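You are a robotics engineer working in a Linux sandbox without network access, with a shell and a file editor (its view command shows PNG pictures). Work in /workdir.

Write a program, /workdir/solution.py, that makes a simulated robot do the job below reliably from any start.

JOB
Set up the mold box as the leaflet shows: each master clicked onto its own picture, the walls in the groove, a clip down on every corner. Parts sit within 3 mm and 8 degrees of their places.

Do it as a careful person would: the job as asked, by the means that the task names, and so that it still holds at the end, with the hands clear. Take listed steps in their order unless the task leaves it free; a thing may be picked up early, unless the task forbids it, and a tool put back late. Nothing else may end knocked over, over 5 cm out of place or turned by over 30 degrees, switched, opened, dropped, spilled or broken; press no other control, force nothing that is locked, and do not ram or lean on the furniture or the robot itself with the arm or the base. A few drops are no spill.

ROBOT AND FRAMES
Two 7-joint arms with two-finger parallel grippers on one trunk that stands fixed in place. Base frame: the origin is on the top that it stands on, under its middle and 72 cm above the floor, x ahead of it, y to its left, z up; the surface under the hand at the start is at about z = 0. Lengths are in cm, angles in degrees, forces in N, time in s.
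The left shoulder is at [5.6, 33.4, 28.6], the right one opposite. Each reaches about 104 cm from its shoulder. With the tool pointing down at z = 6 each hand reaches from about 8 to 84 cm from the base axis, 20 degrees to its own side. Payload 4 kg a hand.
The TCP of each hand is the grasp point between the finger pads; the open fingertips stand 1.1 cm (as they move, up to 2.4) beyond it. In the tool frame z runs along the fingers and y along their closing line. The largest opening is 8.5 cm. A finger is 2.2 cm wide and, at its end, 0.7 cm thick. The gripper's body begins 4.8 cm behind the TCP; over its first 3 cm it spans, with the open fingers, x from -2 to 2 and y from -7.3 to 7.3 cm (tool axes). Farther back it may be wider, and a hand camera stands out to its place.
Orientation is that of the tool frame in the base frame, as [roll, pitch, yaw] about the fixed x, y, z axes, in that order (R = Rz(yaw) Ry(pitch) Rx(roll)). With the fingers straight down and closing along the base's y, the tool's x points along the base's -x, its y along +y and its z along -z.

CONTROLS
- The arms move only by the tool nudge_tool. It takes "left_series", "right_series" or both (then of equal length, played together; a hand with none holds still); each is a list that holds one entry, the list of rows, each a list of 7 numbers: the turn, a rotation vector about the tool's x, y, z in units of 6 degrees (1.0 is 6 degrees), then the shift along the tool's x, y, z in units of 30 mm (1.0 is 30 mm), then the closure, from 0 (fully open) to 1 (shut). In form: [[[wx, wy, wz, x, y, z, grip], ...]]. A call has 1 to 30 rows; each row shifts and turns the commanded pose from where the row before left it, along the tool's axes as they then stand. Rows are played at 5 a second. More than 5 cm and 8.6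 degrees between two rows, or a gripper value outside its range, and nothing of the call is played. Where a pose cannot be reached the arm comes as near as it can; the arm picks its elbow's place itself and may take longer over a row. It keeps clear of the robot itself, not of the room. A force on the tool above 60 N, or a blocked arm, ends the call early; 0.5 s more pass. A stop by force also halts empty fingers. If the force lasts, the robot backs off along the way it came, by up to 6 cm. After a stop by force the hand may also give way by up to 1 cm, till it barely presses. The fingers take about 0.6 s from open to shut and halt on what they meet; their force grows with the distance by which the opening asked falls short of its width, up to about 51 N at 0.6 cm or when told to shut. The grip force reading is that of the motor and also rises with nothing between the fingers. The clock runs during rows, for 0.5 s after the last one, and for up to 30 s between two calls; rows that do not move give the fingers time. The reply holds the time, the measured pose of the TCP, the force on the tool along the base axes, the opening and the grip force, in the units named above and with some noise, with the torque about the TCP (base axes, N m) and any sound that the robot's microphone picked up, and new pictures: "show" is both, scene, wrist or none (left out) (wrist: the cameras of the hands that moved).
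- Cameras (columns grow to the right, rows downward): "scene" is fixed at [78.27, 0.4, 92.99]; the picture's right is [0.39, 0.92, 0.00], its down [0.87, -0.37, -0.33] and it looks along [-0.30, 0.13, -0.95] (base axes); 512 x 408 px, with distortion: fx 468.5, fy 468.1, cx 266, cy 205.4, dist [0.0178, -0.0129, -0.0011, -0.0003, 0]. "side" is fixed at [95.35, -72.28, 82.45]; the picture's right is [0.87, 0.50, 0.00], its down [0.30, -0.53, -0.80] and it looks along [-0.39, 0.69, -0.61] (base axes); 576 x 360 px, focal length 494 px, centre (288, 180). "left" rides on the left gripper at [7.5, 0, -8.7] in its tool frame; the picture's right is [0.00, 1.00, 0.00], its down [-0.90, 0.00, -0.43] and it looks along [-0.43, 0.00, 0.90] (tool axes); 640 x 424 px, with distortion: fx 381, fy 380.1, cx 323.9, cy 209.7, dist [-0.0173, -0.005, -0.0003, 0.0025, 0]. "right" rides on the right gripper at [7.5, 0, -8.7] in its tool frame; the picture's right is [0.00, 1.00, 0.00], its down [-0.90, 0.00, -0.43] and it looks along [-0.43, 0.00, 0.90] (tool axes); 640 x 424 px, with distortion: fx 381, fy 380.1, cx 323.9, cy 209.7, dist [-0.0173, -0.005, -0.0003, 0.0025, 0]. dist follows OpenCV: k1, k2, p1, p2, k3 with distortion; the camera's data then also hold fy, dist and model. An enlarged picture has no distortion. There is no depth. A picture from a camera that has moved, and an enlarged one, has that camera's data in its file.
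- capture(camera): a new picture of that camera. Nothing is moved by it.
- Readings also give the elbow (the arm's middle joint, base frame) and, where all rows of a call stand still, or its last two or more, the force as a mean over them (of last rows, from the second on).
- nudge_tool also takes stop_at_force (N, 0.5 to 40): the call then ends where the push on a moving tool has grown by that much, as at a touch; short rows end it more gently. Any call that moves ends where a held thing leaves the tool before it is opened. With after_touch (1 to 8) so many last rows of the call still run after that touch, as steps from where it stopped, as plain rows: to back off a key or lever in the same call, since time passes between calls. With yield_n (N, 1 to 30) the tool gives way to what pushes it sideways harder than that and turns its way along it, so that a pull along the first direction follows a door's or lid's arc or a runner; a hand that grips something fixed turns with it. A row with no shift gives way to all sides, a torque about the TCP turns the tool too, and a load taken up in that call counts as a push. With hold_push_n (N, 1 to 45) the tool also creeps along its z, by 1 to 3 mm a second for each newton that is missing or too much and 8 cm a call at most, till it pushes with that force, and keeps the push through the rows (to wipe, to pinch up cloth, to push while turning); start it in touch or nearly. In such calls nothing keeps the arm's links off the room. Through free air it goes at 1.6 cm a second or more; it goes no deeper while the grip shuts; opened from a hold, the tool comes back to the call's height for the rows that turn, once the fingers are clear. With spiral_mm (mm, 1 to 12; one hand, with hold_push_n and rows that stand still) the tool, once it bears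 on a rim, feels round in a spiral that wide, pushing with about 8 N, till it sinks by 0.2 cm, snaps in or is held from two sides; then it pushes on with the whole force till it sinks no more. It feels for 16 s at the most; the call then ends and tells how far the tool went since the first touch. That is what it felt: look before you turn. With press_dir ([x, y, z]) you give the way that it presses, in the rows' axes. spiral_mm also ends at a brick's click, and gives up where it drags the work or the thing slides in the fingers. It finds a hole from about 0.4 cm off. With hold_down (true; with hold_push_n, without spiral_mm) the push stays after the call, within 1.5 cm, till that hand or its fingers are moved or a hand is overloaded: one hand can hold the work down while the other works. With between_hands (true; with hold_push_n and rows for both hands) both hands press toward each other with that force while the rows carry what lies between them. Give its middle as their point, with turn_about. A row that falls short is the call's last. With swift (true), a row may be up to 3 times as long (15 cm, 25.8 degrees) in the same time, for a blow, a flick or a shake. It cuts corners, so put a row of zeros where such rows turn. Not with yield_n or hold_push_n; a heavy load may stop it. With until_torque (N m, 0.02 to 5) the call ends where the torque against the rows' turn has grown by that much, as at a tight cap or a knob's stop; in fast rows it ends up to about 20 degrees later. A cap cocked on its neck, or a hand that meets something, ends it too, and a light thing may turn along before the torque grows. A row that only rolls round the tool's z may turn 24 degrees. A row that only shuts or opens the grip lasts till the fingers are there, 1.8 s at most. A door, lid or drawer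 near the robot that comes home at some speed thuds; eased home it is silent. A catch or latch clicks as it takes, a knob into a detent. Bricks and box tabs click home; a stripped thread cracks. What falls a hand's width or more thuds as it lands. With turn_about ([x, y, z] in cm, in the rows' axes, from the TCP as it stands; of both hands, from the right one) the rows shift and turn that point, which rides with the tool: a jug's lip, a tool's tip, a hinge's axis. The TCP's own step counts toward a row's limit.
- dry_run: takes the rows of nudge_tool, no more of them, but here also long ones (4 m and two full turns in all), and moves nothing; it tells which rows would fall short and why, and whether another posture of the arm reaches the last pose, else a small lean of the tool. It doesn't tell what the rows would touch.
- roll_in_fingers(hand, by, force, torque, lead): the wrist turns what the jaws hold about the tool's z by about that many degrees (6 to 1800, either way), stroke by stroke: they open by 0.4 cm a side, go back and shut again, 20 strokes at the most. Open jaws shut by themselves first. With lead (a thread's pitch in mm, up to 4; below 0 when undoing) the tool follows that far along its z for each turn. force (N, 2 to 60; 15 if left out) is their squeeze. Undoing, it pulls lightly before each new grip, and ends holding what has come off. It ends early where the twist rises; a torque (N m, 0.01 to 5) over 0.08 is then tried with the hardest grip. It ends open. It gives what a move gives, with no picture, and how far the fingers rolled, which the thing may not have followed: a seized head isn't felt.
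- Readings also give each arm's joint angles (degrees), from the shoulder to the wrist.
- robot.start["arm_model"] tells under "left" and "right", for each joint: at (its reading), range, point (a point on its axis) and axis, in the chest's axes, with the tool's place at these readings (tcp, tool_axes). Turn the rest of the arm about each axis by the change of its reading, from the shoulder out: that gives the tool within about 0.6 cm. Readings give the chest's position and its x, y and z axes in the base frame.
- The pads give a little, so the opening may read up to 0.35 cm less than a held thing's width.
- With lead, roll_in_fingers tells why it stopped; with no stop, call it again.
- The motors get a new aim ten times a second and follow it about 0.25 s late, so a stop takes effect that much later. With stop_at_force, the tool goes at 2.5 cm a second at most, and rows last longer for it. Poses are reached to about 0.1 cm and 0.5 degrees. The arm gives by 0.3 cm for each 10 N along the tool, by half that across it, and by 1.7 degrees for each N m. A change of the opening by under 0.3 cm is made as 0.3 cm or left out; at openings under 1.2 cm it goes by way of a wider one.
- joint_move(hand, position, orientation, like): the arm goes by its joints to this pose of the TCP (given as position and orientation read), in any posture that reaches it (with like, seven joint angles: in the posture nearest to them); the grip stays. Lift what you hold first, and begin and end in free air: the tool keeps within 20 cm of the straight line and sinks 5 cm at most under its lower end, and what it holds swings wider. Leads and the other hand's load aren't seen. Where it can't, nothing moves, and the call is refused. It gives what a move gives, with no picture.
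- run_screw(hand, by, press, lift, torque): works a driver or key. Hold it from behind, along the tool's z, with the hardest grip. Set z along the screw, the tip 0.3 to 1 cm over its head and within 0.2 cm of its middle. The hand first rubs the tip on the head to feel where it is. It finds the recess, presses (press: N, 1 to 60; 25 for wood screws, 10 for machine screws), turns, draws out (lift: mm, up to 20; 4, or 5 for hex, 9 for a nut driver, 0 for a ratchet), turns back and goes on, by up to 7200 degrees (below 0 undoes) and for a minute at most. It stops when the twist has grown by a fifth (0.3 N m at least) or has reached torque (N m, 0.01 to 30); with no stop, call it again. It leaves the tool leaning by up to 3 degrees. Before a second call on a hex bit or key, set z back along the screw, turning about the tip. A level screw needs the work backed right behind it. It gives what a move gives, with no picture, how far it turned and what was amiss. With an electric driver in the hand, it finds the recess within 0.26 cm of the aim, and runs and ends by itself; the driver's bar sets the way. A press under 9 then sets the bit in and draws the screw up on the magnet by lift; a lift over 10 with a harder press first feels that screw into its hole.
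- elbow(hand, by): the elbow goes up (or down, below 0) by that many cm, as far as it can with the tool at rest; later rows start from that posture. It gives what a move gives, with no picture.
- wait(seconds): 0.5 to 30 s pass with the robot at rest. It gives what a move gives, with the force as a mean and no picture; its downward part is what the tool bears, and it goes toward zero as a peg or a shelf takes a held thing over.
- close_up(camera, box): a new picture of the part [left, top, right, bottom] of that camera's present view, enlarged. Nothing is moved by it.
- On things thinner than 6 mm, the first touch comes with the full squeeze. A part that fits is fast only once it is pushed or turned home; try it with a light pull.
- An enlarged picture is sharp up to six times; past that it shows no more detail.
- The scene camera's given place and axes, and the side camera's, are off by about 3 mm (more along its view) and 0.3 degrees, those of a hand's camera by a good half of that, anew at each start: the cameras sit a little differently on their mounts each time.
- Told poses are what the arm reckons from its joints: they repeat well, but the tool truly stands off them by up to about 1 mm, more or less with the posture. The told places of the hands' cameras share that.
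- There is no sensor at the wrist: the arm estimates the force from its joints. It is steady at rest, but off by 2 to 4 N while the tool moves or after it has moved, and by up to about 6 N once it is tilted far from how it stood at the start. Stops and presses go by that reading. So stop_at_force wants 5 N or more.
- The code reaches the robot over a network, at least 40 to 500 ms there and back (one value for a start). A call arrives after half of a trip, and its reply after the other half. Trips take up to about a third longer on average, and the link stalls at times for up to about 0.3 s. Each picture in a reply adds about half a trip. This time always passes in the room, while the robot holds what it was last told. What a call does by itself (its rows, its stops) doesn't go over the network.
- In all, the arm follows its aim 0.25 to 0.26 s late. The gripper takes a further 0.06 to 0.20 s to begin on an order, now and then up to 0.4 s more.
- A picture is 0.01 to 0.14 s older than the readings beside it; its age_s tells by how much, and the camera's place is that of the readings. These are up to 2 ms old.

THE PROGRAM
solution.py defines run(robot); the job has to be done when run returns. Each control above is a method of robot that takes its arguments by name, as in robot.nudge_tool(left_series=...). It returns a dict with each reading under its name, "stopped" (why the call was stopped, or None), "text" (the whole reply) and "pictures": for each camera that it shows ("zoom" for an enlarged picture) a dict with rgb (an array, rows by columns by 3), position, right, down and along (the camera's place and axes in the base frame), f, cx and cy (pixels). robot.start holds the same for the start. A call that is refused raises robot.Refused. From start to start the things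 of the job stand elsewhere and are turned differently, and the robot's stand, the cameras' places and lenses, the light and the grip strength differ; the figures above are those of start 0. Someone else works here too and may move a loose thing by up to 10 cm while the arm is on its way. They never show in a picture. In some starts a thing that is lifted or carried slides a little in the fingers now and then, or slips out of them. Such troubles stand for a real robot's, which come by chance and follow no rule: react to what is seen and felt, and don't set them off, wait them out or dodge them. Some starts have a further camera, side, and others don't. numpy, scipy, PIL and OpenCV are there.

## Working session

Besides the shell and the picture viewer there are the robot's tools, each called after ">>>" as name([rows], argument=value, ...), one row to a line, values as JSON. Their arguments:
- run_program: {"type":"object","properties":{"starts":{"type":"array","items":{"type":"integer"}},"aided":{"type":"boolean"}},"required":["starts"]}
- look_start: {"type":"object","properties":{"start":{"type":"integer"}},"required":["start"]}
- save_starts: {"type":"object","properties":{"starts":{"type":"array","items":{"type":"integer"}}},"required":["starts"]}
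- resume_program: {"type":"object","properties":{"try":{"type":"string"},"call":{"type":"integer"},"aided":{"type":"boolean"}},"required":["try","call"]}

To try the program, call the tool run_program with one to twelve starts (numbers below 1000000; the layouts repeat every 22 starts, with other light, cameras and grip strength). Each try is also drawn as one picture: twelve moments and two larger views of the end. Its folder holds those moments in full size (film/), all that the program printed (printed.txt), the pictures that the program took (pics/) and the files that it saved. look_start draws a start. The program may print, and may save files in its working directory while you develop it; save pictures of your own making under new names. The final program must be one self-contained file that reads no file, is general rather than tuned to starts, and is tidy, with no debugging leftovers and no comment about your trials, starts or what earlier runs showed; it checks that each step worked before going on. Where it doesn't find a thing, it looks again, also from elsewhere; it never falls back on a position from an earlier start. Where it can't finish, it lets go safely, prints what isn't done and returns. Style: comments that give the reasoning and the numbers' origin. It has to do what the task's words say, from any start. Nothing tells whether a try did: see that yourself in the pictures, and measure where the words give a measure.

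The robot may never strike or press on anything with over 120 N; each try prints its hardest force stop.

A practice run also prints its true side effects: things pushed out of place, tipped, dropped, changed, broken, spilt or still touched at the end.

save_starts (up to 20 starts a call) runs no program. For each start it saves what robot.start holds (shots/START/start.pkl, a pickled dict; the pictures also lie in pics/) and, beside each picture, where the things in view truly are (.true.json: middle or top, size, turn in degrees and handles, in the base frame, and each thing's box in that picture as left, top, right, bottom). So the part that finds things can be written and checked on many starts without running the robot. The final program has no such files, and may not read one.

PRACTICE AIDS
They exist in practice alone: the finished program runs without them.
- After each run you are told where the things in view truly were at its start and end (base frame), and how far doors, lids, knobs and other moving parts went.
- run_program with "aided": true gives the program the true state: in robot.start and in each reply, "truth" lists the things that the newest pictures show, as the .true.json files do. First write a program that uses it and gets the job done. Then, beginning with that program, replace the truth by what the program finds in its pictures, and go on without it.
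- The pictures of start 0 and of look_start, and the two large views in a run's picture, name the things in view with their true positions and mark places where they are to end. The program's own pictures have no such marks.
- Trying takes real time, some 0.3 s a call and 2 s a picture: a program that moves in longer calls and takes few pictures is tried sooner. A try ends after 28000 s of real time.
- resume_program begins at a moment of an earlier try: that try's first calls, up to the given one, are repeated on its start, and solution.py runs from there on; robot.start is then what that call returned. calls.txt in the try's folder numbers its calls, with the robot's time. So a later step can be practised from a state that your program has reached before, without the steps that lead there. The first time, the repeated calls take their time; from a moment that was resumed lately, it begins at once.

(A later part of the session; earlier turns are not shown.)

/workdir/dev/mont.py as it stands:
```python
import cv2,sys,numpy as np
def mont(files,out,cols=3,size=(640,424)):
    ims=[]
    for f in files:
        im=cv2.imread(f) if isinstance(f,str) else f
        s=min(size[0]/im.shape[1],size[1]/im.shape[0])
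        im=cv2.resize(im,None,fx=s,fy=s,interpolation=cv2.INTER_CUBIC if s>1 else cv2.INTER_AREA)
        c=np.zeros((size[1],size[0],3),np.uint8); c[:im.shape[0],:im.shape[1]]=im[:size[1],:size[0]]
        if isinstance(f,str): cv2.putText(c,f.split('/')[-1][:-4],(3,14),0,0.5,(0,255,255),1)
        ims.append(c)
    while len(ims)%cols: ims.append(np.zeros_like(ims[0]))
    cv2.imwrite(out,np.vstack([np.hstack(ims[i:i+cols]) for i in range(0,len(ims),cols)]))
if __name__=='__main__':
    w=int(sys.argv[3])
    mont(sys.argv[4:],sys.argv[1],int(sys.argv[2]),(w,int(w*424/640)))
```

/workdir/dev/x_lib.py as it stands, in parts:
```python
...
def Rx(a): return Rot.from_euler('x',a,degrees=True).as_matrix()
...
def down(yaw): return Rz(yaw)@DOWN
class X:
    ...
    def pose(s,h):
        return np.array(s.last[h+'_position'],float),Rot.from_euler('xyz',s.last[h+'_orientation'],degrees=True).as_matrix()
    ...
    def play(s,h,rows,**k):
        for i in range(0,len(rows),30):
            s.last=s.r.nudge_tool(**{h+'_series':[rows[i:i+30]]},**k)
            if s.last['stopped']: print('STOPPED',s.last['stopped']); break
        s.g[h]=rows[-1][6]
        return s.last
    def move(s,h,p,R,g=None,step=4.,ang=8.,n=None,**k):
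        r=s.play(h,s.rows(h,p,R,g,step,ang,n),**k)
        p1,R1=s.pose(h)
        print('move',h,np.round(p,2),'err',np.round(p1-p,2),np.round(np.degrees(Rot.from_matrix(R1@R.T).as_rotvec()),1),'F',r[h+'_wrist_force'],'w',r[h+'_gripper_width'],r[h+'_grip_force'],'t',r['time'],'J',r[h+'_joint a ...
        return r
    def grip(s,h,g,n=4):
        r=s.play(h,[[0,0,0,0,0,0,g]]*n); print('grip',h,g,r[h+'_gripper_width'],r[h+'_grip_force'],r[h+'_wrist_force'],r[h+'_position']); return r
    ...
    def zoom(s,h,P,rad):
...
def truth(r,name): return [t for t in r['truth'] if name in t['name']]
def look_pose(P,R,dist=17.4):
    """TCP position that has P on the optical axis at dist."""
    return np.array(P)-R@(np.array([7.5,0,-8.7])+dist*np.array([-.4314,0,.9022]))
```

```bash
cd /workdir; cut -c1-140 runs/008_start2/printed.txt | grep -v '^   ' | head -42; python3 dev/mont.py view/a.png 4 400 $(ls runs/008_start2/pics/*.png | grep -v 000_ | tail -n 20)
```

```text
move left [40 40 30] err [-0.04 -0.01  0.04] [-0.1 -0.1  0.1] F [0.9, -0.6, 0.8] w 8.52 0.1 t 2.4 J [-64.8, 15.7, -66.2, 99.6, 14.8, 74.4, 1
move right [ 37.75 -12.47  14.  ] err [-0.02 -0.02 -0.05] [ 0.1 -0.2  0.1] F [0.9, -0.6, 1.1] w 4.24 0.1 t 5.1 J [-14.5, 51.4, -81.2, 112.3,
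move right [ 37.75 -12.47   3.65] err [-0.01 -0.04  0.  ] [-0.2  0.  -0.1] F [0.7, -1.2, 1.1] w 4.24 0.0 t 7.1 J [-8.8, 59.9, -68.6, 117.7, 
move right [ 37.75 -12.47   3.65] err [ 0.01 -0.06  0.04] [-0.2 -0.1 -0.1] F [0.7, -1.2, 1.0] w 4.24 0.1 t 7.8 J [-8.8, 59.9, -68.7, 117.7, 
grip right 1.0 0.0 33.7 [0.7, -1.2, 1.0] [37.76, -12.53, 3.69]
move right [ 37.75 -12.47  14.  ] err [ 0.07 -0.03  0.03] [ 0.3  0.1 -0.1] F [-0.5, 0.1, -1.0] w 0.0 34.3 t 10.9 J [-14.8, 51.3, -81.1, 112.
move right [ 50 -10  25] err [-0.06  0.11 -0.02] [-0.1  0.2  0.1] F [0.5, -1.0, -0.6] w 0.0 33.7 t 15.9 J [4.4, 33.8, -40.1, 78.9, 21.7, 75.
move right [ 50 -10  25] err [ 0.02 -0.01  0.01] [ 0.1 -0.1  0.2] F [0.9, -0.7, -0.1] w 0.0 33.8 t 18.9 J [-5.2, 41.6, -62.6, 78.8, 36.6, 80
move right [50 -5 25] err [ 0.09 -0.03  0.  ] [-0.1 -0.2 -0.4] F [-2.3, -0.9, -1.5] w 0.0 34.2 t 21.9 J [-44.5, 104.4, -96.9, 106.3, 29.9, 3
move left [50.    4.92 21.99] err [-0.02 -0.09 -0.02] [ 0.1 -0.  -0.1] F [2.5, -3.8, 2.5] w 8.52 0.0 t 26.0 J [-37.6, 100.5, -62.4, 97.8, -4
move left [45 30 30] err [0.02 0.06 0.02] [ 0.   0.1 -0.3] F [-0.2, -0.2, -1.2] w 8.52 0.1 t 30.1 J [-39.3, 22.4, -61.4, 92.4, 20.0, 77.4, 1
move right [ 50 -10  25] err [-0.03 -0.05  0.01] [ 0.2 -0.1  0.1] F [0.5, -0.8, -0.3] w 0.0 33.7 t 33.2 J [-6.2, 42.7, -65.4, 79.0, 38.5, 81
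move right [50.  0.  9.] err [-0.04  0.1  -0.05] [-0.2  0.1 -0.3] F [-0.8, -0.1, 0.5] w 0.0 33.4 t 36.2 J [19.0, 50.0, -33.6, 80.1, 29.7, 59
move right [50.    0.    5.95] err [-0.01 -0.07  0.02] [-0.1  0.1  0.2] F [-0.2, -0.1, 0.4] w 0.0 33.1 t 37.0 J [18.6, 52.6, -33.8, 81.7, 32
move right [50.    0.    5.95] err [ 0.02 -0.05 -0.03] [ 0.1 -0.2  0.2] F [0.5, -1.9, 0.7] w 0.0 33.2 t 37.8 J [18.6, 52.5, -33.7, 82.2, 32.
grip right 0.55 3.8 0.1 [0.3, 1.1, 0.1] [50.12, 0.14, 5.27]
move right [50.  0. 12.] err [-0.08 -0.09 -1.89] [-0.1  0.5 -0.3] F [-0.1, -0.6, 0.5] w 3.8 0.1 t 68.0 J [18.1, 49.3, -35.0, 79.6, 29.6, 60.
[{'name': 'star master', 'centre': [38.7, -21.2, 1.6], 'size': [3.0, 2.8, 1.1], 'yaw': -96.0, 'tilt': 0, 'foot_top_z': [1.0, 2.1]}]
move right [ 63.97 -26.42  14.  ] err [ 0.14  0.15 -0.05] [0.1 0.2 0.1] F [-0.3, -1.1, 0.3] w 4.28 0.1 t 71.1 J [-9.0, 49.9, -32.9, 68.3, 26
move right [ 63.97 -26.42   3.65] err [ 0.   -0.04 -0.14] [-0.   0.2 -0. ] F [-0.1, -0.4, 0.7] w 4.28 0.2 t 72.9 J [-8.2, 57.2, -29.3, 74.0,
move right [ 63.97 -26.42   3.65] err [-0.01 -0.01  0.12] [-0.  -0.4  0.1] F [-0.7, 0.2, 0.0] w 4.28 0.1 t 73.8 J [-8.2, 56.6, -29.2, 74.8, 
grip right 1.0 2.79 41.6 [1.3, 0.1, 2.6] [63.93, -26.48, 3.76]
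move right [ 63.97 -26.42  14.  ] err [ 0.02 -0.02 -0.05] [-0.  -0.1  0.1] F [0.4, -0.6, -0.1] w 2.79 41.9 t 77.4 J [-8.9, 49.3, -31.8, 69.1
move right [ 50 -10  25] err [ 0.04 -0.02 -0.04] [-0.1 -0.   0.1] F [0.5, -0.7, 0.0] w 2.79 41.8 t 79.4 J [3.5, 34.1, -41.6, 79.0, 22.7, 75.
move right [ 50 -10  25] err [0.07 0.01 0.01] [ 0.2  0.1 -0.3] F [0.6, 0.1, -0.2] w 2.79 41.9 t 82.4 J [-5.6, 42.3, -63.8, 78.5, 37.4, 81.6,
move right [50 -5 25] err [-0.02 -0.07 -0.01] [ 0.   0.1 -0.2] F [-3.0, -0.9, -1.3] w 2.79 41.9 t 85.4 J [-44.7, 103.6, -95.9, 106.3, 27.4, 
move left [50.    4.92 21.99] err [ 0.1   0.13 -0.01] [-0.2 -0.2  0.1] F [2.9, -4.1, 1.7] w 8.52 0.1 t 89.4 J [-38.1, 101.4, -63.3, 97.7, -4
move left [45 30 30] err [ 0.09 -0.06  0.07] [ 0.  -0.  -0.1] F [-0.3, -0.6, 1.1] w 8.52 0.0 t 93.5 J [-39.6, 22.8, -62.4, 92.3, 20.6, 77.5,
move right [ 50 -10  25] err [0.03 0.02 0.05] [ 0.  -0.  -0.1] F [0.0, 0.3, -0.1] w 2.79 42.0 t 96.5 J [-5.7, 42.7, -64.7, 78.5, 38.2, 82.1,
move right [50.  -3.7  9. ] err [-0.07  0.12 -0.07] [-0.   0.   0.2] F [0.2, 0.0, 0.5] w 2.79 42.5 t 99.5 J [14.1, 48.0, -34.9, 85.5, 30.7, 
move right [50.   -3.7   5.95] err [ 0.04 -0.03  0.02] [-0.   0.   0.3] F [-0.7, -0.3, 0.2] w 2.79 42.0 t 100.2 J [14.6, 50.3, -33.4, 86.8, 
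move right [50.   -3.7   5.95] err [-0.06 -0.03 -0.01] [-0.  -0.1 -0.2] F [-0.9, 0.2, 0.8] w 2.79 41.6 t 101.0 J [14.7, 50.2, -33.3, 87.0, 3
grip right 0.55 3.8 0.0 [0.6, -0.6, -0.5] [50.2, -3.54, 5.61]
move right [50.  -3.7 12. ] err [-0.09 -0.18 -2.29] [ 0.   0.4 -0.2] F [0.7, -0.6, 0.5] w 3.8 0.1 t 130.5 J [13.7, 47.2, -34.9, 85.2, 29.6, 
[{'name': 'heart master', 'centre': [51.0, -3.8, 3.3], 'size': [2.9, 2.8, 1.1], 'yaw': 89.0, 'tilt': 23, 'foot_top_z': [2.0, 4.6]}]
```

View /workdir/view/a.png

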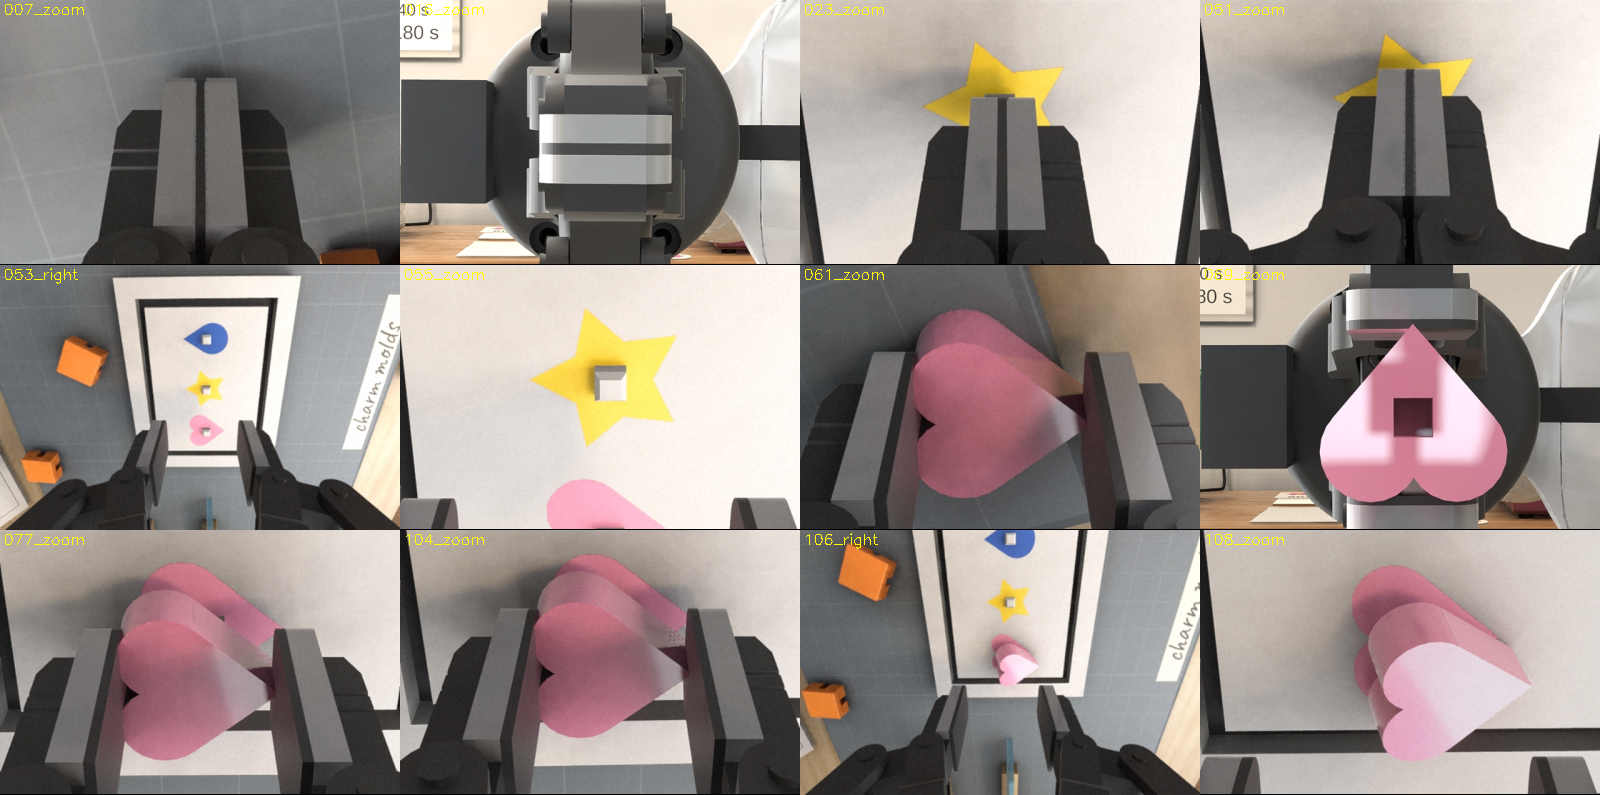

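```bash
cd /workdir; grep '^   ' runs/008_start2/printed.txt | cut -c1-70 | awk 'NR<=22 && NR%2==0'
```

```text
   [49.94, 0.03, 5.67] [0.8, -0.7, 0.3] [-0.01, 0.39, -0.1] 0.0 ["righ
   [49.94, -0.0, 5.45] [0.2, -0.8, 0.7] [0.06, 0.38, -0.06] 0.0 ["righ
   [49.97, 0.02, 5.29] [0.5, 0.1, 4.1] [-0.13, 0.38, -0.1] 0.0 ["right
   [49.97, 0.03, 5.29] [-0.5, -0.7, 7.7] [-0.16, 0.41, -0.12] 0.0 ["ri
   [49.98, 0.03, 5.28] [-1.5, -1.5, 11.3] [-0.19, 0.44, -0.11] 0.0 ["r
   [50.02, 0.09, 5.29] [-2.7, -2.6, 16.4] [-0.2, 0.46, -0.09] 0.0 ["ri
   [50.03, 0.1, 5.28] [-3.0, -2.7, 19.5] [-0.21, 0.45, -0.1] 0.0 ["rig
   [50.05, 0.12, 5.28] [-4.4, -4.1, 24.7] [-0.23, 0.5, -0.11] 0.0 ["ri
   [50.08, 0.14, 5.25] [-5.4, -4.8, 28.2] [-0.26, 0.52, -0.12] 0.0 ["r
   [50.1, 0.15, 5.24] [-5.3, -4.7, 31.1] [-0.23, 0.51, -0.11] 0.0 ["ri
   [50.13, 0.18, 5.24] [-6.9, -6.1, 36.4] [-0.27, 0.54, -0.11] 0.0 ["r
```

```bash
cd /workdir; cat > dev/e5.py <<'E'
def cam_pose(P,along,up,dist):
    a=np.array(along,float); a/=np.linalg.norm(a); d=-np.array(up,float); d-=a*(d@a); d/=np.linalg.norm(d); r=np.cross(d,a)
    C=np.array([[0,1,0],[-.9022,0,-.4314],[-.4314,0,.9022]])
    R=np.array([r,d,a]).T@C
    return look_pose(P,R,dist),R
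def extra(r): return [l for l in r['text'].split('\n') if not l.startswith(('left_','right_','time','chest','right joints','left joints'))]
def rep(tag,r,h): print('  ',tag,r[h+'_position'],r[h+'_wrist_force'],r[h+'_torque'],r[h+'_gripper_width'],extra(r))
def step_down(x,h,n,dz,fmax=45):
    for i in range(n):
        r=x.play(h,[[0,0,0,0,0,dz/3,x.g[h]],[0,0,0,0,0,0,x.g[h]],[0,0,0,0,0,0,x.g[h]]]); rep('',r,h)
        if r[h+'_wrist_force'][2]>fmax: break
def near(x,name,P):
    return min(truth(x.last,name),key=lambda t:np.linalg.norm(np.array(t['centre'][:2])-P[:2]))
def go(x,h,p,R,g=None,**k):
    x.move(h,p,R,g,**k)
    for i in range(3):
        if np.linalg.norm(x.pose(h)[0]-p)<.07: break
        x.move(h,p,R)
def run(robot):
    import builtins
    x=X(robot); s=robot.start
    h='right'
    x.move('left',[40,40,30],down(0))
    name='star'; t=truth(s,name)[0]
    for i in range(2):
        x.move(h,[*t['centre'][:2],10],down(t['yaw']-180),0.5,show='wrist'); t=truth(x.last,name)[0]
    a=np.radians(t['yaw']); P=np.array(t['centre'])-.15*np.array([-np.sin(a),np.cos(a),0])
    R=down(t['yaw']-180); go(x,h,[P[0],P[1],1.25+2.4],R,0.5,step=2)
    x.grip(h,1.); x.zoom(h,P,2.2); x.move(h,[P[0],P[1],14],R)
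    x.move(h,[50,-10,25],down(-90)); x.move(h,[50,-10,25],down(0))
    Rh=Rx(90)@down(0); x.move(h,[50,-5,25],Rh)
    Q=np.array([50,-3,25]); p,R=cam_pose(Q,[0,-1,0],[0,0,1],19)
    x.move('left',p,R); x.zoom('left',Q,2.2); x.move('left',[45,30,30],down(0))
    x.move(h,[50,-10,25],down(0))
    R=down(-90); G=np.array([50,0,0.])
    x.move(h,G+[0,0,9],R); go(x,h,G+[0,0,2.4+2.65+0.8],R); x.zoom(h,G+[0,0,3.5],2.5)
    step_down(x,h,22,0.15); x.zoom(h,G+[0,0,3.5],2.5)
    x.grip(h,.55); x.move(h,G+[0,0,14],R); x.move(h,G+[0,0,12],R,show='wrist'); x.zoom(h,G+[0,0,3],2.5); print(truth(x.last,name),truth(x.last,'plate'))
    for name,P,off,yaw,h in (('long',[50.5,-19],[4.25,0],-90,'right'),('long',[43.5,-19],[-4.25,0],-90,'right'),('short',[44,15.5],[0,-6],0,'right')):
        R=down(yaw); x.move(h,[*P,14],R,.7,show='wrist'); P=np.array(near(x,name,np.array(P))['centre'])
        x.zoom(h,P,7)
        go(x,h,[P[0],P[1],6.2],R,step=2); x.grip(h,1.); x.move(h,[P[0],P[1],9],R,step=1); x.move(h,[P[0],P[1],14],R)
        p,Rr=x.pose(h); x.zoom(h,p+Rr@[4.5 if name=='long' else 3,0,.4],2.);x.zoom(h,p+Rr@[6.25 if name=='long' else 3.95,0,.4],1.)
        x.move(h,[50+off[0],off[1],14],R,show='wrist'); G=np.array(truth(x.last,'plate')[0]['centre'][:2])+off; print('plate',G-off)
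        go(x,h,[*G,2.4+5.2+.3],R,step=2); x.zoom(h,[*G,2.4],6); step_down(x,h,14,.2,30)
        x.grip(h,.75); x.move(h,[*G,17],R); x.move(h,[*G,14],R,show='wrist'); print(near(x,name,G))
    h='right'; t=truth(s,'clip')[0]
    for i in range(2):
        yaw=t['yaw']%90-90; x.move(h,[*t['centre'][:2],14],down(yaw),0.5,show='wrist'); t=near(x,'clip',np.array(t['centre']))
    P=np.array(t['centre']); R=down(yaw); go(x,h,[P[0],P[1],2.6-.55+2.4],R,step=2); x.grip(h,1.); x.move(h,[P[0],P[1],14],R)
    R=down(-90); x.move(h,[54,-6,14],R,show='wrist'); G=np.array(truth(x.last,'plate')[0]['centre'][:2])+[4.25,-6]
    go(x,h,[*G,6.4+1.05+2.4+.3],R,step=2); x.zoom(h,[*G,6.4],3); step_down(x,h,25,.15,42); x.zoom(h,[*G,6.4],3)
    x.grip(h,.55); x.move(h,[*G,20],R); x.move(h,[*G,16],R,show='wrist'); print(near(x,'clip',G)); x.zoom(h,[*G,6.4],3)
E
cat dev/x_lib.py dev/e5.py > solution.py
```

```text
(no output)
```

>>> run_program(starts=[2], aided=true)

```text
start 2: the program ran to its end; ended at 221 s after 174 calls; force stops 0; side effects: none; picture: runs/009_start2/film.png
truly, at the start (base frame, cm): long wall middle [50.5, -19.0, 3.4], turned 90.0 degrees; long wall middle [43.5, -19.0, 3.4], turned 90.0 degrees; short wall middle [44.0, 15.5, 3.4], turned -180.0 degrees; short wall middle [44.0, 22.5, 3.4], turned -180.0 degrees; corner clip middle [41.1, 2.2, 1.8], turned -118.0 degrees; corner clip middle [68.0, 22.0, 0.8], turned 46.0 degrees; corner clip middle [35.0, -7.9, 1.8], turned 85.0 degrees; corner clip middle [63.2, 26.7, 1.8], turned 83.0 degrees; heart master middle [63.9, -26.4, 1.6], turned 72.0 degrees; star master middle [37.9, -12.5, 1.6], turned -101.0 degrees; drop master middle [67.2, 1.6, 0.6], turned -154.0 degrees; mold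 base plate middle [50.0, 0.0, 2.0], turned 90.0 degrees; mold box leaflet middle [19.5, 5.5, 13.3], turned 93.0 degrees; mold kit board middle [49.0, 0.0, 1.2], turned 90.0 degrees
truly, at the end (base frame, cm): long wall middle [50.5, -19.0, 3.4], turned 90.0 degrees; long wall middle [46.9, 0.6, 4.0], turned 90.0 degrees; short wall middle [51.3, -5.3, 4.0], turned 180.0 degrees; short wall middle [44.0, 22.5, 3.4], turned -180.0 degrees; corner clip middle [55.7, -5.4, 3.7], turned 175.0 degrees; corner clip middle [68.0, 22.0, 0.8], turned 46.0 degrees; corner clip middle [35.0, -7.9, 1.8], turned 85.0 degrees; corner clip middle [63.2, 26.7, 1.8], turned 83.0 degrees; heart master middle [63.9, -26.4, 1.6], turned 72.0 degrees; star master middle [50.9, 2.7, 3.0], turned -129.0 degrees; drop master middle [67.2, 1.6, 0.6], turned -154.0 degrees; mold base plate middle [51.1, 0.7, 2.0], turned 90.0 degrees; mold kit board middle [49.0, 0.0, 1.2], turned 90.0 degrees; mold box leaflet middle [19.5, 5.5, 13.3], turned 93.0 degrees
0.5 -0.1 -0.2] F [-1.2, 0.7, -0.7] w 2.6 42.0 t 184.1 J [11.1, 45.5, -33.6, 78.0, 25.7, 63.8, 41.9] {}
move right [55.35 -5.4  10.15] err [0.01 0.02 0.02] [-0.2 -0.1 -0.1] F [-0.7, -1.0, 0.5] w 2.6 42.3 t 185.3 J [13.0, 50.0, -31.7, 76.0, 27.5, 61.6, 41.3] {}
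    [55.37, -5.34, 10.04] [0.0, -0.5, 0.4] [-0.1, 0.42, 0.21] 2.6 []
    [55.36, -5.35, 9.84] [-0.4, -0.8, 0.4] [-0.02, 0.16, 0.28] 2.6 []
    [55.39, -5.36, 9.73] [0.3, -0.2, 1.5] [-0.11, 0.19, 0.26] 2.6 []
    [55.37, -5.35, 9.6] [0.7, 0.1, 1.6] [-0.13, 0.24, 0.15] 2.6 []
    [55.35, -5.36, 9.36] [1.1, 0.0, 1.1] [-0.26, 0.27, 0.1] 2.6 []
    [55.36, -5.36, 9.29] [-0.4, -0.4, 2.0] [-0.09, 0.25, 0.14] 2.6 []
    [55.37, -5.35, 9.15] [0.5, -0.1, 1.7] [-0.18, 0.32, 0.11] 2.6 []
    [55.35, -5.37, 8.97] [1.0, -0.9, 0.8] [0.03, 0.37, 0.0] 2.6 []
    [55.38, -5.36, 8.86] [0.5, -0.8, 1.2] [0.1, 0.17, -0.04] 2.6 []
    [55.42, -5.32, 8.85] [0.0, -0.6, 4.6] [0.05, 0.22, -0.03] 2.6 []
    [55.42, -5.35, 8.85] [0.5, -0.6, 6.0] [0.04, 0.23, -0.03] 2.6 []
    [55.42, -5.33, 8.83] [-0.2, -0.7, 9.0] [0.04, 0.27, -0.02] 2.6 []
    [55.45, -5.29, 8.83] [-0.5, -0.7, 10.5] [0.04, 0.3, -0.02] 2.6 []
    [55.5, -5.24, 8.82] [-0.9, -0.9, 13.9] [0.04, 0.24, -0.09] 2.6 []
    [55.53, -5.2, 8.82] [-1.1, -0.9, 15.2] [0.04, 0.26, -0.1] 2.6 []
    [55.55, -5.12, 8.82] [-1.2, -1.1, 16.8] [0.1, 0.37, -0.18] 2.6 []
    [55.58, -5.08, 8.81] [-0.7, -0.9, 19.5] [0.08, 0.44, -0.2] 2.6 []
    [55.61, -5.13, 8.81] [-0.8, -0.7, 21.0] [0.09, 0.45, -0.2] 2.6 []
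    [55.63, -5.08, 8.8] [-1.1, -1.1, 23.5] [0.12, 0.43, -0.18] 2.6 []
    [55.67, -5.06, 8.76] [-1.2, -0.9, 25.2] [0.11, 0.43, -0.17] 2.6 []
    [55.66, -5.04, 8.79] [-2.1, -1.2, 26.7] [-0.06, 0.3, -0.19] 2.6 []
    [55.7, -5.04, 8.81] [-3.2, -1.1, 29.3] [-0.07, 0.4, -0.18] 2.6 []
    [55.71, -5.01, 8.81] [-3.4, -2.1, 32.5] [-0.14, 0.46, -0.14] 2.6 []
    [55.72, -5.0, 8.81] [-3.8, -2.4, 34.1] [-0.18, 0.48, -0.13] 2.6 []
    [55.72, -5.0, 8.8] [-3.6, -2.3, 37.0] [-0.18, 0.5, -0.13] 2.6 []
grip right 0.55 3.87 0.0 [-0.2, 0.5, 1.9] [55.71, -4.99, 8.73]
move right [55.35 -5.4  20.  ] err [-0.31 -0.35 -2.39] [-0.2  0.5 -0.1] F [0.5, 0.7, 0.4] w 3.87 0.0 t 219.4 J [12.3, 44.9, -33.3, 71.0, 24.0, 71.3, 44.4] {}
move right [55.35 -5.4  16.  ] err [0.07 0.01 0.03] [0.1 0.3 0.4] F [0.4, 0.3, 0.2] w 3.87 0.0 t 220.3 J [12.5, 46.2, -32.9, 71.6, 24.6, 69.2, 44.4] {}
{'name': 'corner clip', 'centre': [55.7, -5.4, 3.7], 'size': [2.6, 2.6, 1.6], 'yaw': 175.0, 'tilt': 90, 'foot_top_z': [2.4, 5.0]}
```

```bash
cd /workdir; grep -v '^move' runs/009_start2/printed.txt | cut -c1-130 | awk '!/^   /|| NR%2==0 || !/\[\]$/' | head -58; python3 dev/mont.py view/a.png 4 400 $(ls runs/009_start2/pics/*zoom.png | tail -n 20)
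```

```text
grip right 1.0 2.83 41.8 [0.2, -0.8, 0.4] [37.79, -12.54, 3.66]
    [50.04, 0.01, 5.76] [0.4, 0.1, 0.5] [-0.02, 0.22, 0.15] 2.08 []
    [50.04, 0.03, 5.41] [-0.6, -0.7, 1.0] [0.14, 0.12, 0.14] 2.08 []
    [50.05, 0.03, 5.12] [1.0, -0.3, 2.0] [-0.02, 0.25, 0.1] 2.08 []
    [50.03, 0.08, 5.01] [0.6, -1.0, 5.1] [0.06, 0.23, 0.04] 2.08 []
    [50.04, 0.08, 5.02] [-1.1, -2.9, 10.7] [0.05, 0.28, 0.07] 2.08 []
    [50.09, 0.09, 5.01] [-2.2, -3.8, 15.8] [0.02, 0.31, 0.06] 2.08 []
    [50.1, 0.1, 5.01] [-2.9, -4.4, 20.5] [0.0, 0.32, 0.07] 2.08 []
    [50.12, 0.12, 5.01] [-4.3, -5.7, 25.8] [-0.03, 0.36, 0.06] 2.08 []
    [50.14, 0.16, 5.01] [-4.7, -6.0, 30.4] [-0.04, 0.36, 0.08] 2.08 []
    [50.17, 0.18, 5.01] [-6.3, -7.5, 35.7] [-0.05, 0.39, 0.06] 2.08 []
    [50.21, 0.23, 4.99] [-7.2, -8.3, 39.1] [-0.07, 0.42, 0.05] 2.08 []
grip right 0.55 3.83 0.1 [0.3, -0.4, 0.2] [50.22, 0.23, 5.0]
[{'name': 'star master', 'centre': [50.7, 2.4, 3.2], 'size': [3.0, 2.8, 1.1], 'yaw': -126.0, 'tilt': 169, 'foot_top_z': [2.3, 4.1]
grip right 1.0 0.48 39.3 [-0.1, 0.5, 1.1] [50.5, -18.98, 6.13]
STOPPED stopped in row 3 (right hand): the held thing left the tool; the commanded pose is now the measured one
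plate [51.   0.2]
    [55.25, 0.18, 7.5] [0.4, -0.5, 1.4] [-0.01, 0.21, 0.17] 0.0 []
    [55.24, 0.2, 7.11] [0.7, -0.8, 1.4] [-0.03, 0.32, 0.05] 0.0 []
    [55.26, 0.21, 6.69] [0.2, 0.5, 1.8] [-0.17, 0.26, 0.28] 0.0 []
    [55.26, 0.23, 6.29] [0.3, -0.7, 1.8] [-0.1, 0.31, 0.17] 0.0 []
    [55.28, 0.21, 5.9] [0.1, 0.9, 0.9] [-0.25, 0.06, 0.22] 0.0 []
    [55.2, 0.17, 5.5] [0.1, 0.1, 2.2] [-0.13, 0.31, 0.25] 0.0 []
    [55.22, 0.16, 5.07] [-0.2, -0.4, 1.4] [0.08, 0.18, 0.2] 0.0 []
grip right 0.75 2.08 0.1 [-0.2, -0.4, 1.4] [55.23, 0.16, 5.08]
{'name': 'long wall', 'centre': [50.5, -19.1, 3.4], 'size': [12.5, 0.5, 4.8], 'yaw': 90.0, 'tilt': 0, 'foot_top_z': [1.0, 5.8]}
grip right 1.0 0.48 39.4 [0.4, -0.1, 0.3] [43.52, -19.05, 6.21]
plate [51.   0.2]
    [46.74, 0.17, 7.52] [0.4, -0.7, 1.8] [0.08, 0.26, 0.12] 0.48 []
    [46.74, 0.18, 7.13] [0.2, -0.9, 1.3] [0.1, 0.22, 0.19] 0.48 []
    [46.77, 0.21, 6.82] [1.4, -0.9, 3.1] [0.18, 0.46, 0.32] 0.48 []
    [46.78, 0.22, 6.82] [1.4, 0.5, 8.0] [-0.34, 0.4, 0.33] 0.48 []
    [46.82, 0.25, 6.81] [-1.2, -1.1, 15.6] [-0.54, 0.28, 0.26] 0.48 []
    [46.84, 0.29, 6.8] [-3.9, -5.6, 23.0] [0.27, 0.4, 0.25] 0.48 []
    [46.86, 0.32, 6.79] [-4.0, -5.3, 28.3] [0.24, 0.4, 0.33] 0.48 []
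grip right 0.75 2.08 0.1 [0.2, 0.3, 1.6] [46.81, 0.3, 6.79]
{'name': 'long wall', 'centre': [46.9, 0.4, 4.0], 'size': [12.5, 0.5, 4.8], 'yaw': 90.0, 'tilt': 0, 'foot_top_z': [1.6, 6.4]}
grip right 1.0 0.48 39.4 [0.4, 0.3, 0.1] [43.95, 15.49, 6.2]
plate [51.1  0.3]
    [51.15, -5.62, 7.76] [-0.7, -1.4, 6.1] [-0.13, 0.4, -0.03] 0.48 []
    [51.14, -5.6, 7.74] [-2.0, -2.3, 11.4] [-0.17, 0.24, -0.02] 0.48 []
    [51.16, -5.58, 7.72] [-4.0, -3.9, 18.4] [-0.23, 0.15, -0.05] 0.48 []
    [51.2, -5.54, 7.69] [-4.7, -4.8, 24.2] [-0.26, 0.0, -0.1] 0.52 []
    [51.26, -5.41, 7.43] [-5.9, -3.0, 25.5] [-0.54, -0.15, -0.03] 0.48 []
    [51.18, -5.39, 6.94] [-4.9, -2.0, 24.2] [-0.52, -0.09, -0.03] 0.48 []
    [51.14, -5.38, 6.37] [-4.2, -1.0, 21.9] [-0.46, -0.1, 0.07] 0.48 []
grip right 0.75 2.08 0.0 [0.9, -0.6, 0.2] [51.13, -5.37, 6.37]
{'name': 'short wall', 'centre': [51.1, -5.3, 4.0], 'size': [7.9, 0.5, 4.8], 'yaw': 180.0, 'tilt': 0, 'foot_top_z': [1.6, 6.4]}
grip right 1.0 2.6 41.9 [0.9, -0.4, 0.4] [41.08, 2.17, 4.46]
    [55.37, -5.34, 10.04] [0.0, -0.5, 0.4] [-0.1, 0.42, 0.21] 2.6 []
    [55.39, -5.36, 9.73] [0.3, -0.2, 1.5] [-0.11, 0.19, 0.26] 2.6 []
    [55.35, -5.36, 9.36] [1.1, 0.0, 1.1] [-0.26, 0.27, 0.1] 2.6 []
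    [55.37, -5.35, 9.15] [0.5, -0.1, 1.7] [-0.18, 0.32, 0.11] 2.6 []
    [55.38, -5.36, 8.86] [0.5, -0.8, 1.2] [0.1, 0.17, -0.04] 2.6 []
    [55.42, -5.35, 8.85] [0.5, -0.6, 6.0] [0.04, 0.23, -0.03] 2.6 []
    [55.45, -5.29, 8.83] [-0.5, -0.7, 10.5] [0.04, 0.3, -0.02] 2.6 []
    [55.53, -5.2, 8.82] [-1.1, -0.9, 15.2] [0.04, 0.26, -0.1] 2.6 []
    [55.58, -5.08, 8.81] [-0.7, -0.9, 19.5] [0.08, 0.44, -0.2] 2.6 []
```

View /workdir/view/a.png

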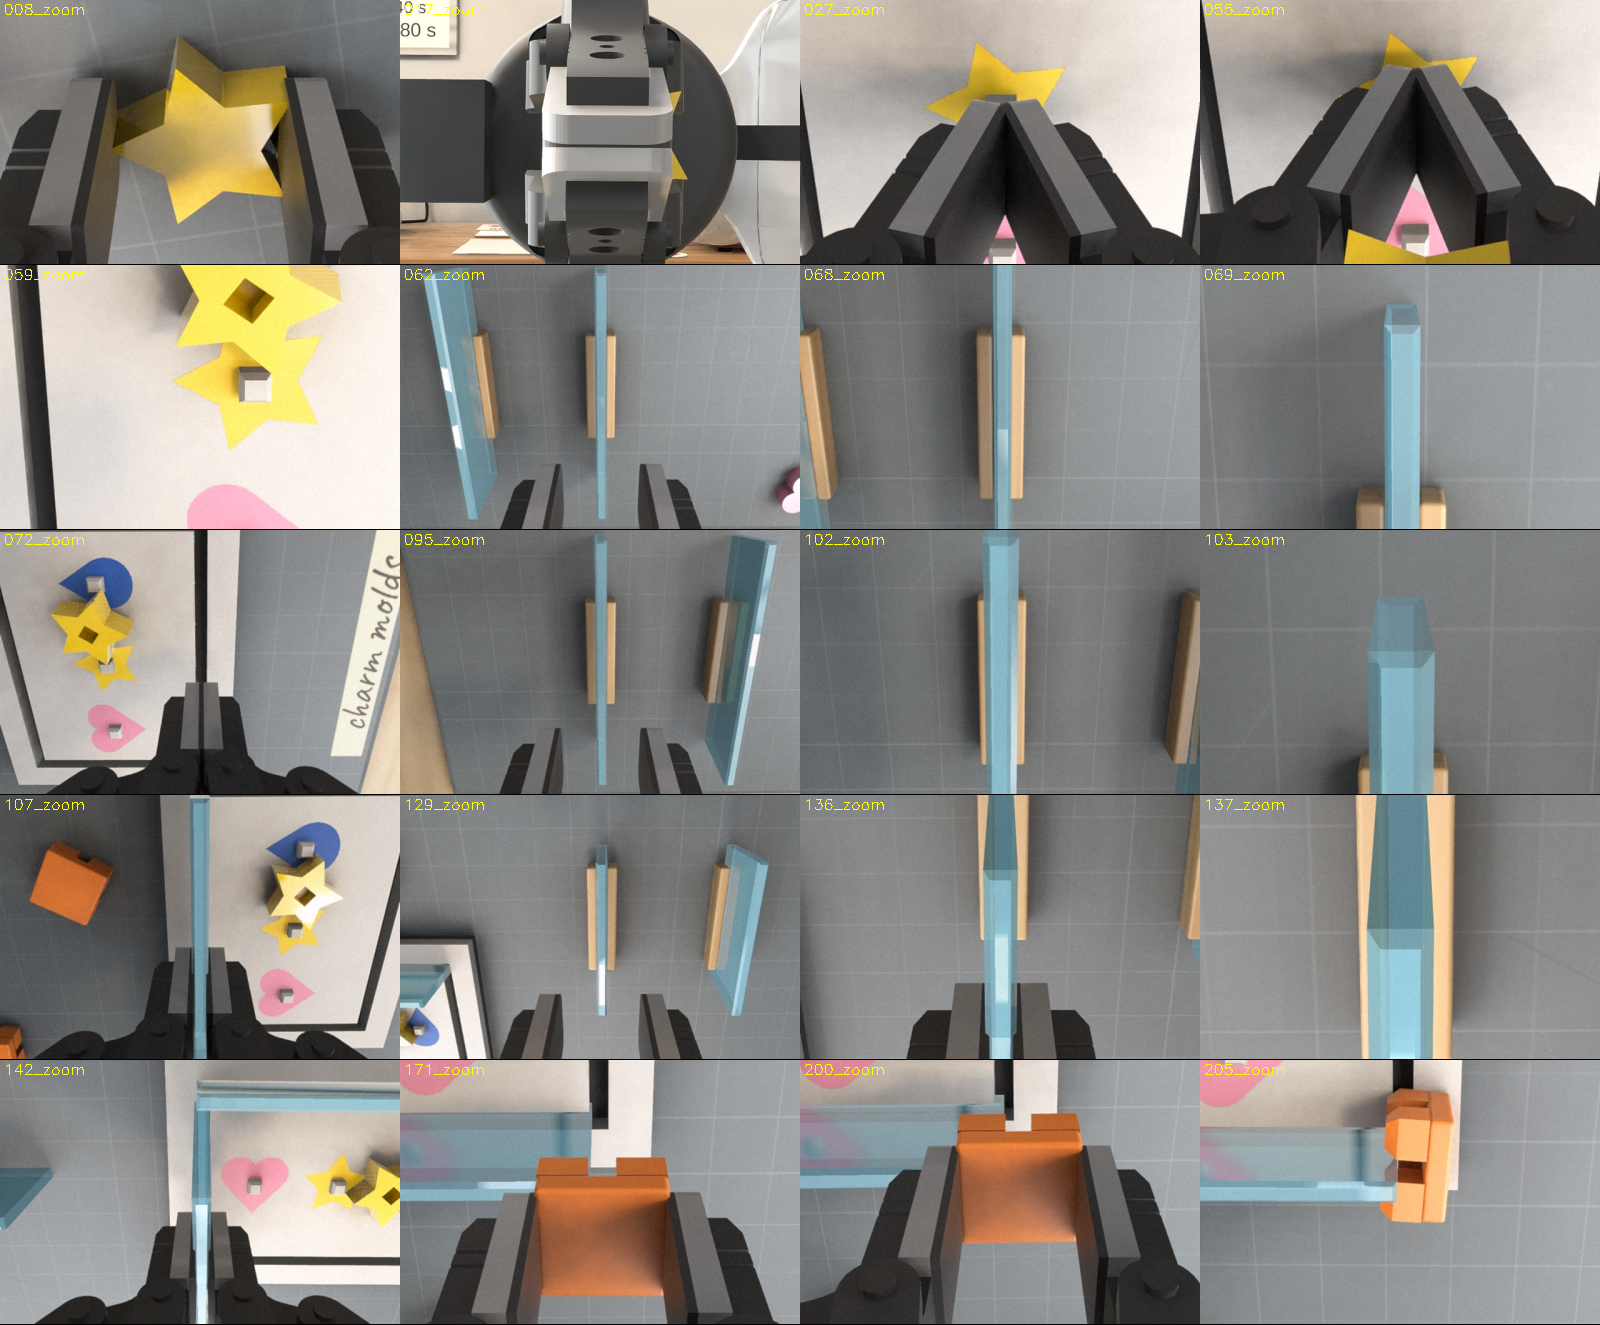

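```bash
cd /workdir; sed -n 4,16p runs/009_start2/printed.txt | cut -c1-140; grep -n -B3 -A3 STOPPED runs/009_start2/printed.txt | cut -c1-150; grep -c . runs/009_start2/calls.txt; grep -il 'sound\|click\|thud' runs/009_start2/printed.txt
```

```text
move right [ 37.75 -12.47   3.65] err [-0.09  0.06 -0.02] [-0.3  0.3 -0.1] F [0.7, -0.5, 1.0] w 4.24 0.1 t 7.3 J [-7.0, 56.5, -64.1, 117.6, 
move right [ 37.75 -12.47   3.65] err [ 0.01 -0.06 -0.02] [ 0.2 -0.2 -0.1] F [-0.8, 0.0, 0.2] w 4.24 0.0 t 8.0 J [-7.4, 56.3, -64.0, 118.1, 
grip right 1.0 2.83 41.8 [0.2, -0.8, 0.4] [37.79, -12.54, 3.66]
move right [ 37.75 -12.47  14.  ] err [ 0.06 -0.01  0.09] [0.2 0.2 0. ] F [-0.6, -1.0, -0.8] w 2.83 41.3 t 11.1 J [-14.8, 51.4, -81.2, 111.9
move right [ 50 -10  25] err [-0.04  0.08  0.01] [0.1 0.1 0.4] F [-0.6, -1.2, -0.5] w 2.12 33.1 t 16.3 J [4.0, 33.8, -40.6, 79.0, 21.8, 75.2
move right [ 50 -10  25] err [-0.01 -0.08 -0.03] [ 0.  -0.  -0.2] F [0.2, 0.0, 0.2] w 2.12 32.6 t 19.3 J [-5.3, 41.7, -62.9, 78.8, 36.8, 81.
move right [50 -5 25] err [ 0.07 -0.07  0.03] [ 0.3 -0.1 -0.2] F [-1.6, 0.2, -2.8] w 2.12 33.1 t 22.3 J [-44.5, 104.8, -97.0, 106.1, 29.5, 3
move left [50.    4.92 21.99] err [ 0.02 -0.04 -0.04] [-0.   0.3  0. ] F [2.1, -3.0, 1.1] w 8.52 0.1 t 26.2 J [-37.8, 100.7, -62.5, 98.0, -4
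move left [45 30 30] err [-0.08  0.    0.02] [-0.  -0.1 -0.1] F [2.3, 0.0, 0.9] w 8.52 0.0 t 30.4 J [-39.6, 22.1, -61.6, 92.8, 19.9, 77.0, 1
move right [ 50 -10  25] err [0.01 0.07 0.09] [-0.1 -0.1 -0. ] F [1.1, 0.4, -0.4] w 2.08 32.7 t 33.5 J [-5.6, 42.7, -64.9, 78.5, 38.5, 82.3,
move right [50.  0.  9.] err [ 0.   -0.01 -0.08] [-0.   0.1  0.1] F [0.7, -0.5, -0.2] w 2.08 32.9 t 36.5 J [18.7, 49.9, -33.8, 80.5, 29.8, 5
move right [50.    0.    5.85] err [0.   0.07 0.  ] [0.1 0.  0.2] F [0.0, -0.4, 1.6] w 2.08 32.8 t 37.2 J [18.8, 52.6, -33.5, 81.7, 32.1, 55
move right [50.    0.    5.85] err [ 0.01 -0.08  0.  ] [-0.2 -0.2 -0.1] F [0.4, -0.6, 0.0] w 2.08 33.0 t 38.0 J [19.0, 52.4, -33.2, 81.9, 32
45-move right [ 50.5 -19.   14. ] err [-0.03 -0.05 -0.02] [ 0.2 -0.1  0.1] F [0.6, 0.1, 0.4] w 2.56 0.2 t 72.1 J [-7.5, 37.6, -39.0, 96.1, 27.4, 56.1,
46-move right [ 50.5 -19.    6.2] err [-0.01  0.03 -0.03] [-0.4 -0.   0.1] F [-0.3, 0.2, 0.9] w 2.56 0.1 t 73.7 J [-3.5, 44.4, -33.4, 100.1, 33.0, 45.
47-grip right 1.0 0.48 39.3 [-0.1, 0.5, 1.1] [50.5, -18.98, 6.13]
48:STOPPED stopped in row 3 (right hand): the held thing left the tool; the commanded pose is now the measured one
49-move right [ 50.5 -19.    9. ] err [-0.01  0.02  0.06] [0.2 0.  0.1] F [0.7, -0.5, 0.0] w 0.0 33.2 t 76.6 J [-5.3, 41.7, -35.6, 99.0, 30.6, 49.3, 4
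50-move right [ 50.5 -19.   14. ] err [-0.04  0.05  0.05] [ 0.1 -0.1  0.1] F [0.7, 0.3, -0.5] w 0.0 33.9 t 77.8 J [-7.0, 37.4, -38.4, 95.9, 26.9, 56.1
51-move right [54.25  0.   14.  ] err [ 0.03 -0.04 -0.1 ] [ 0.  -0.   0.1] F [0.3, -0.8, 0.4] w 0.0 33.8 t 79.8 J [18.0, 50.1, -34.2, 68.7, 27.5, 69.0
174
```

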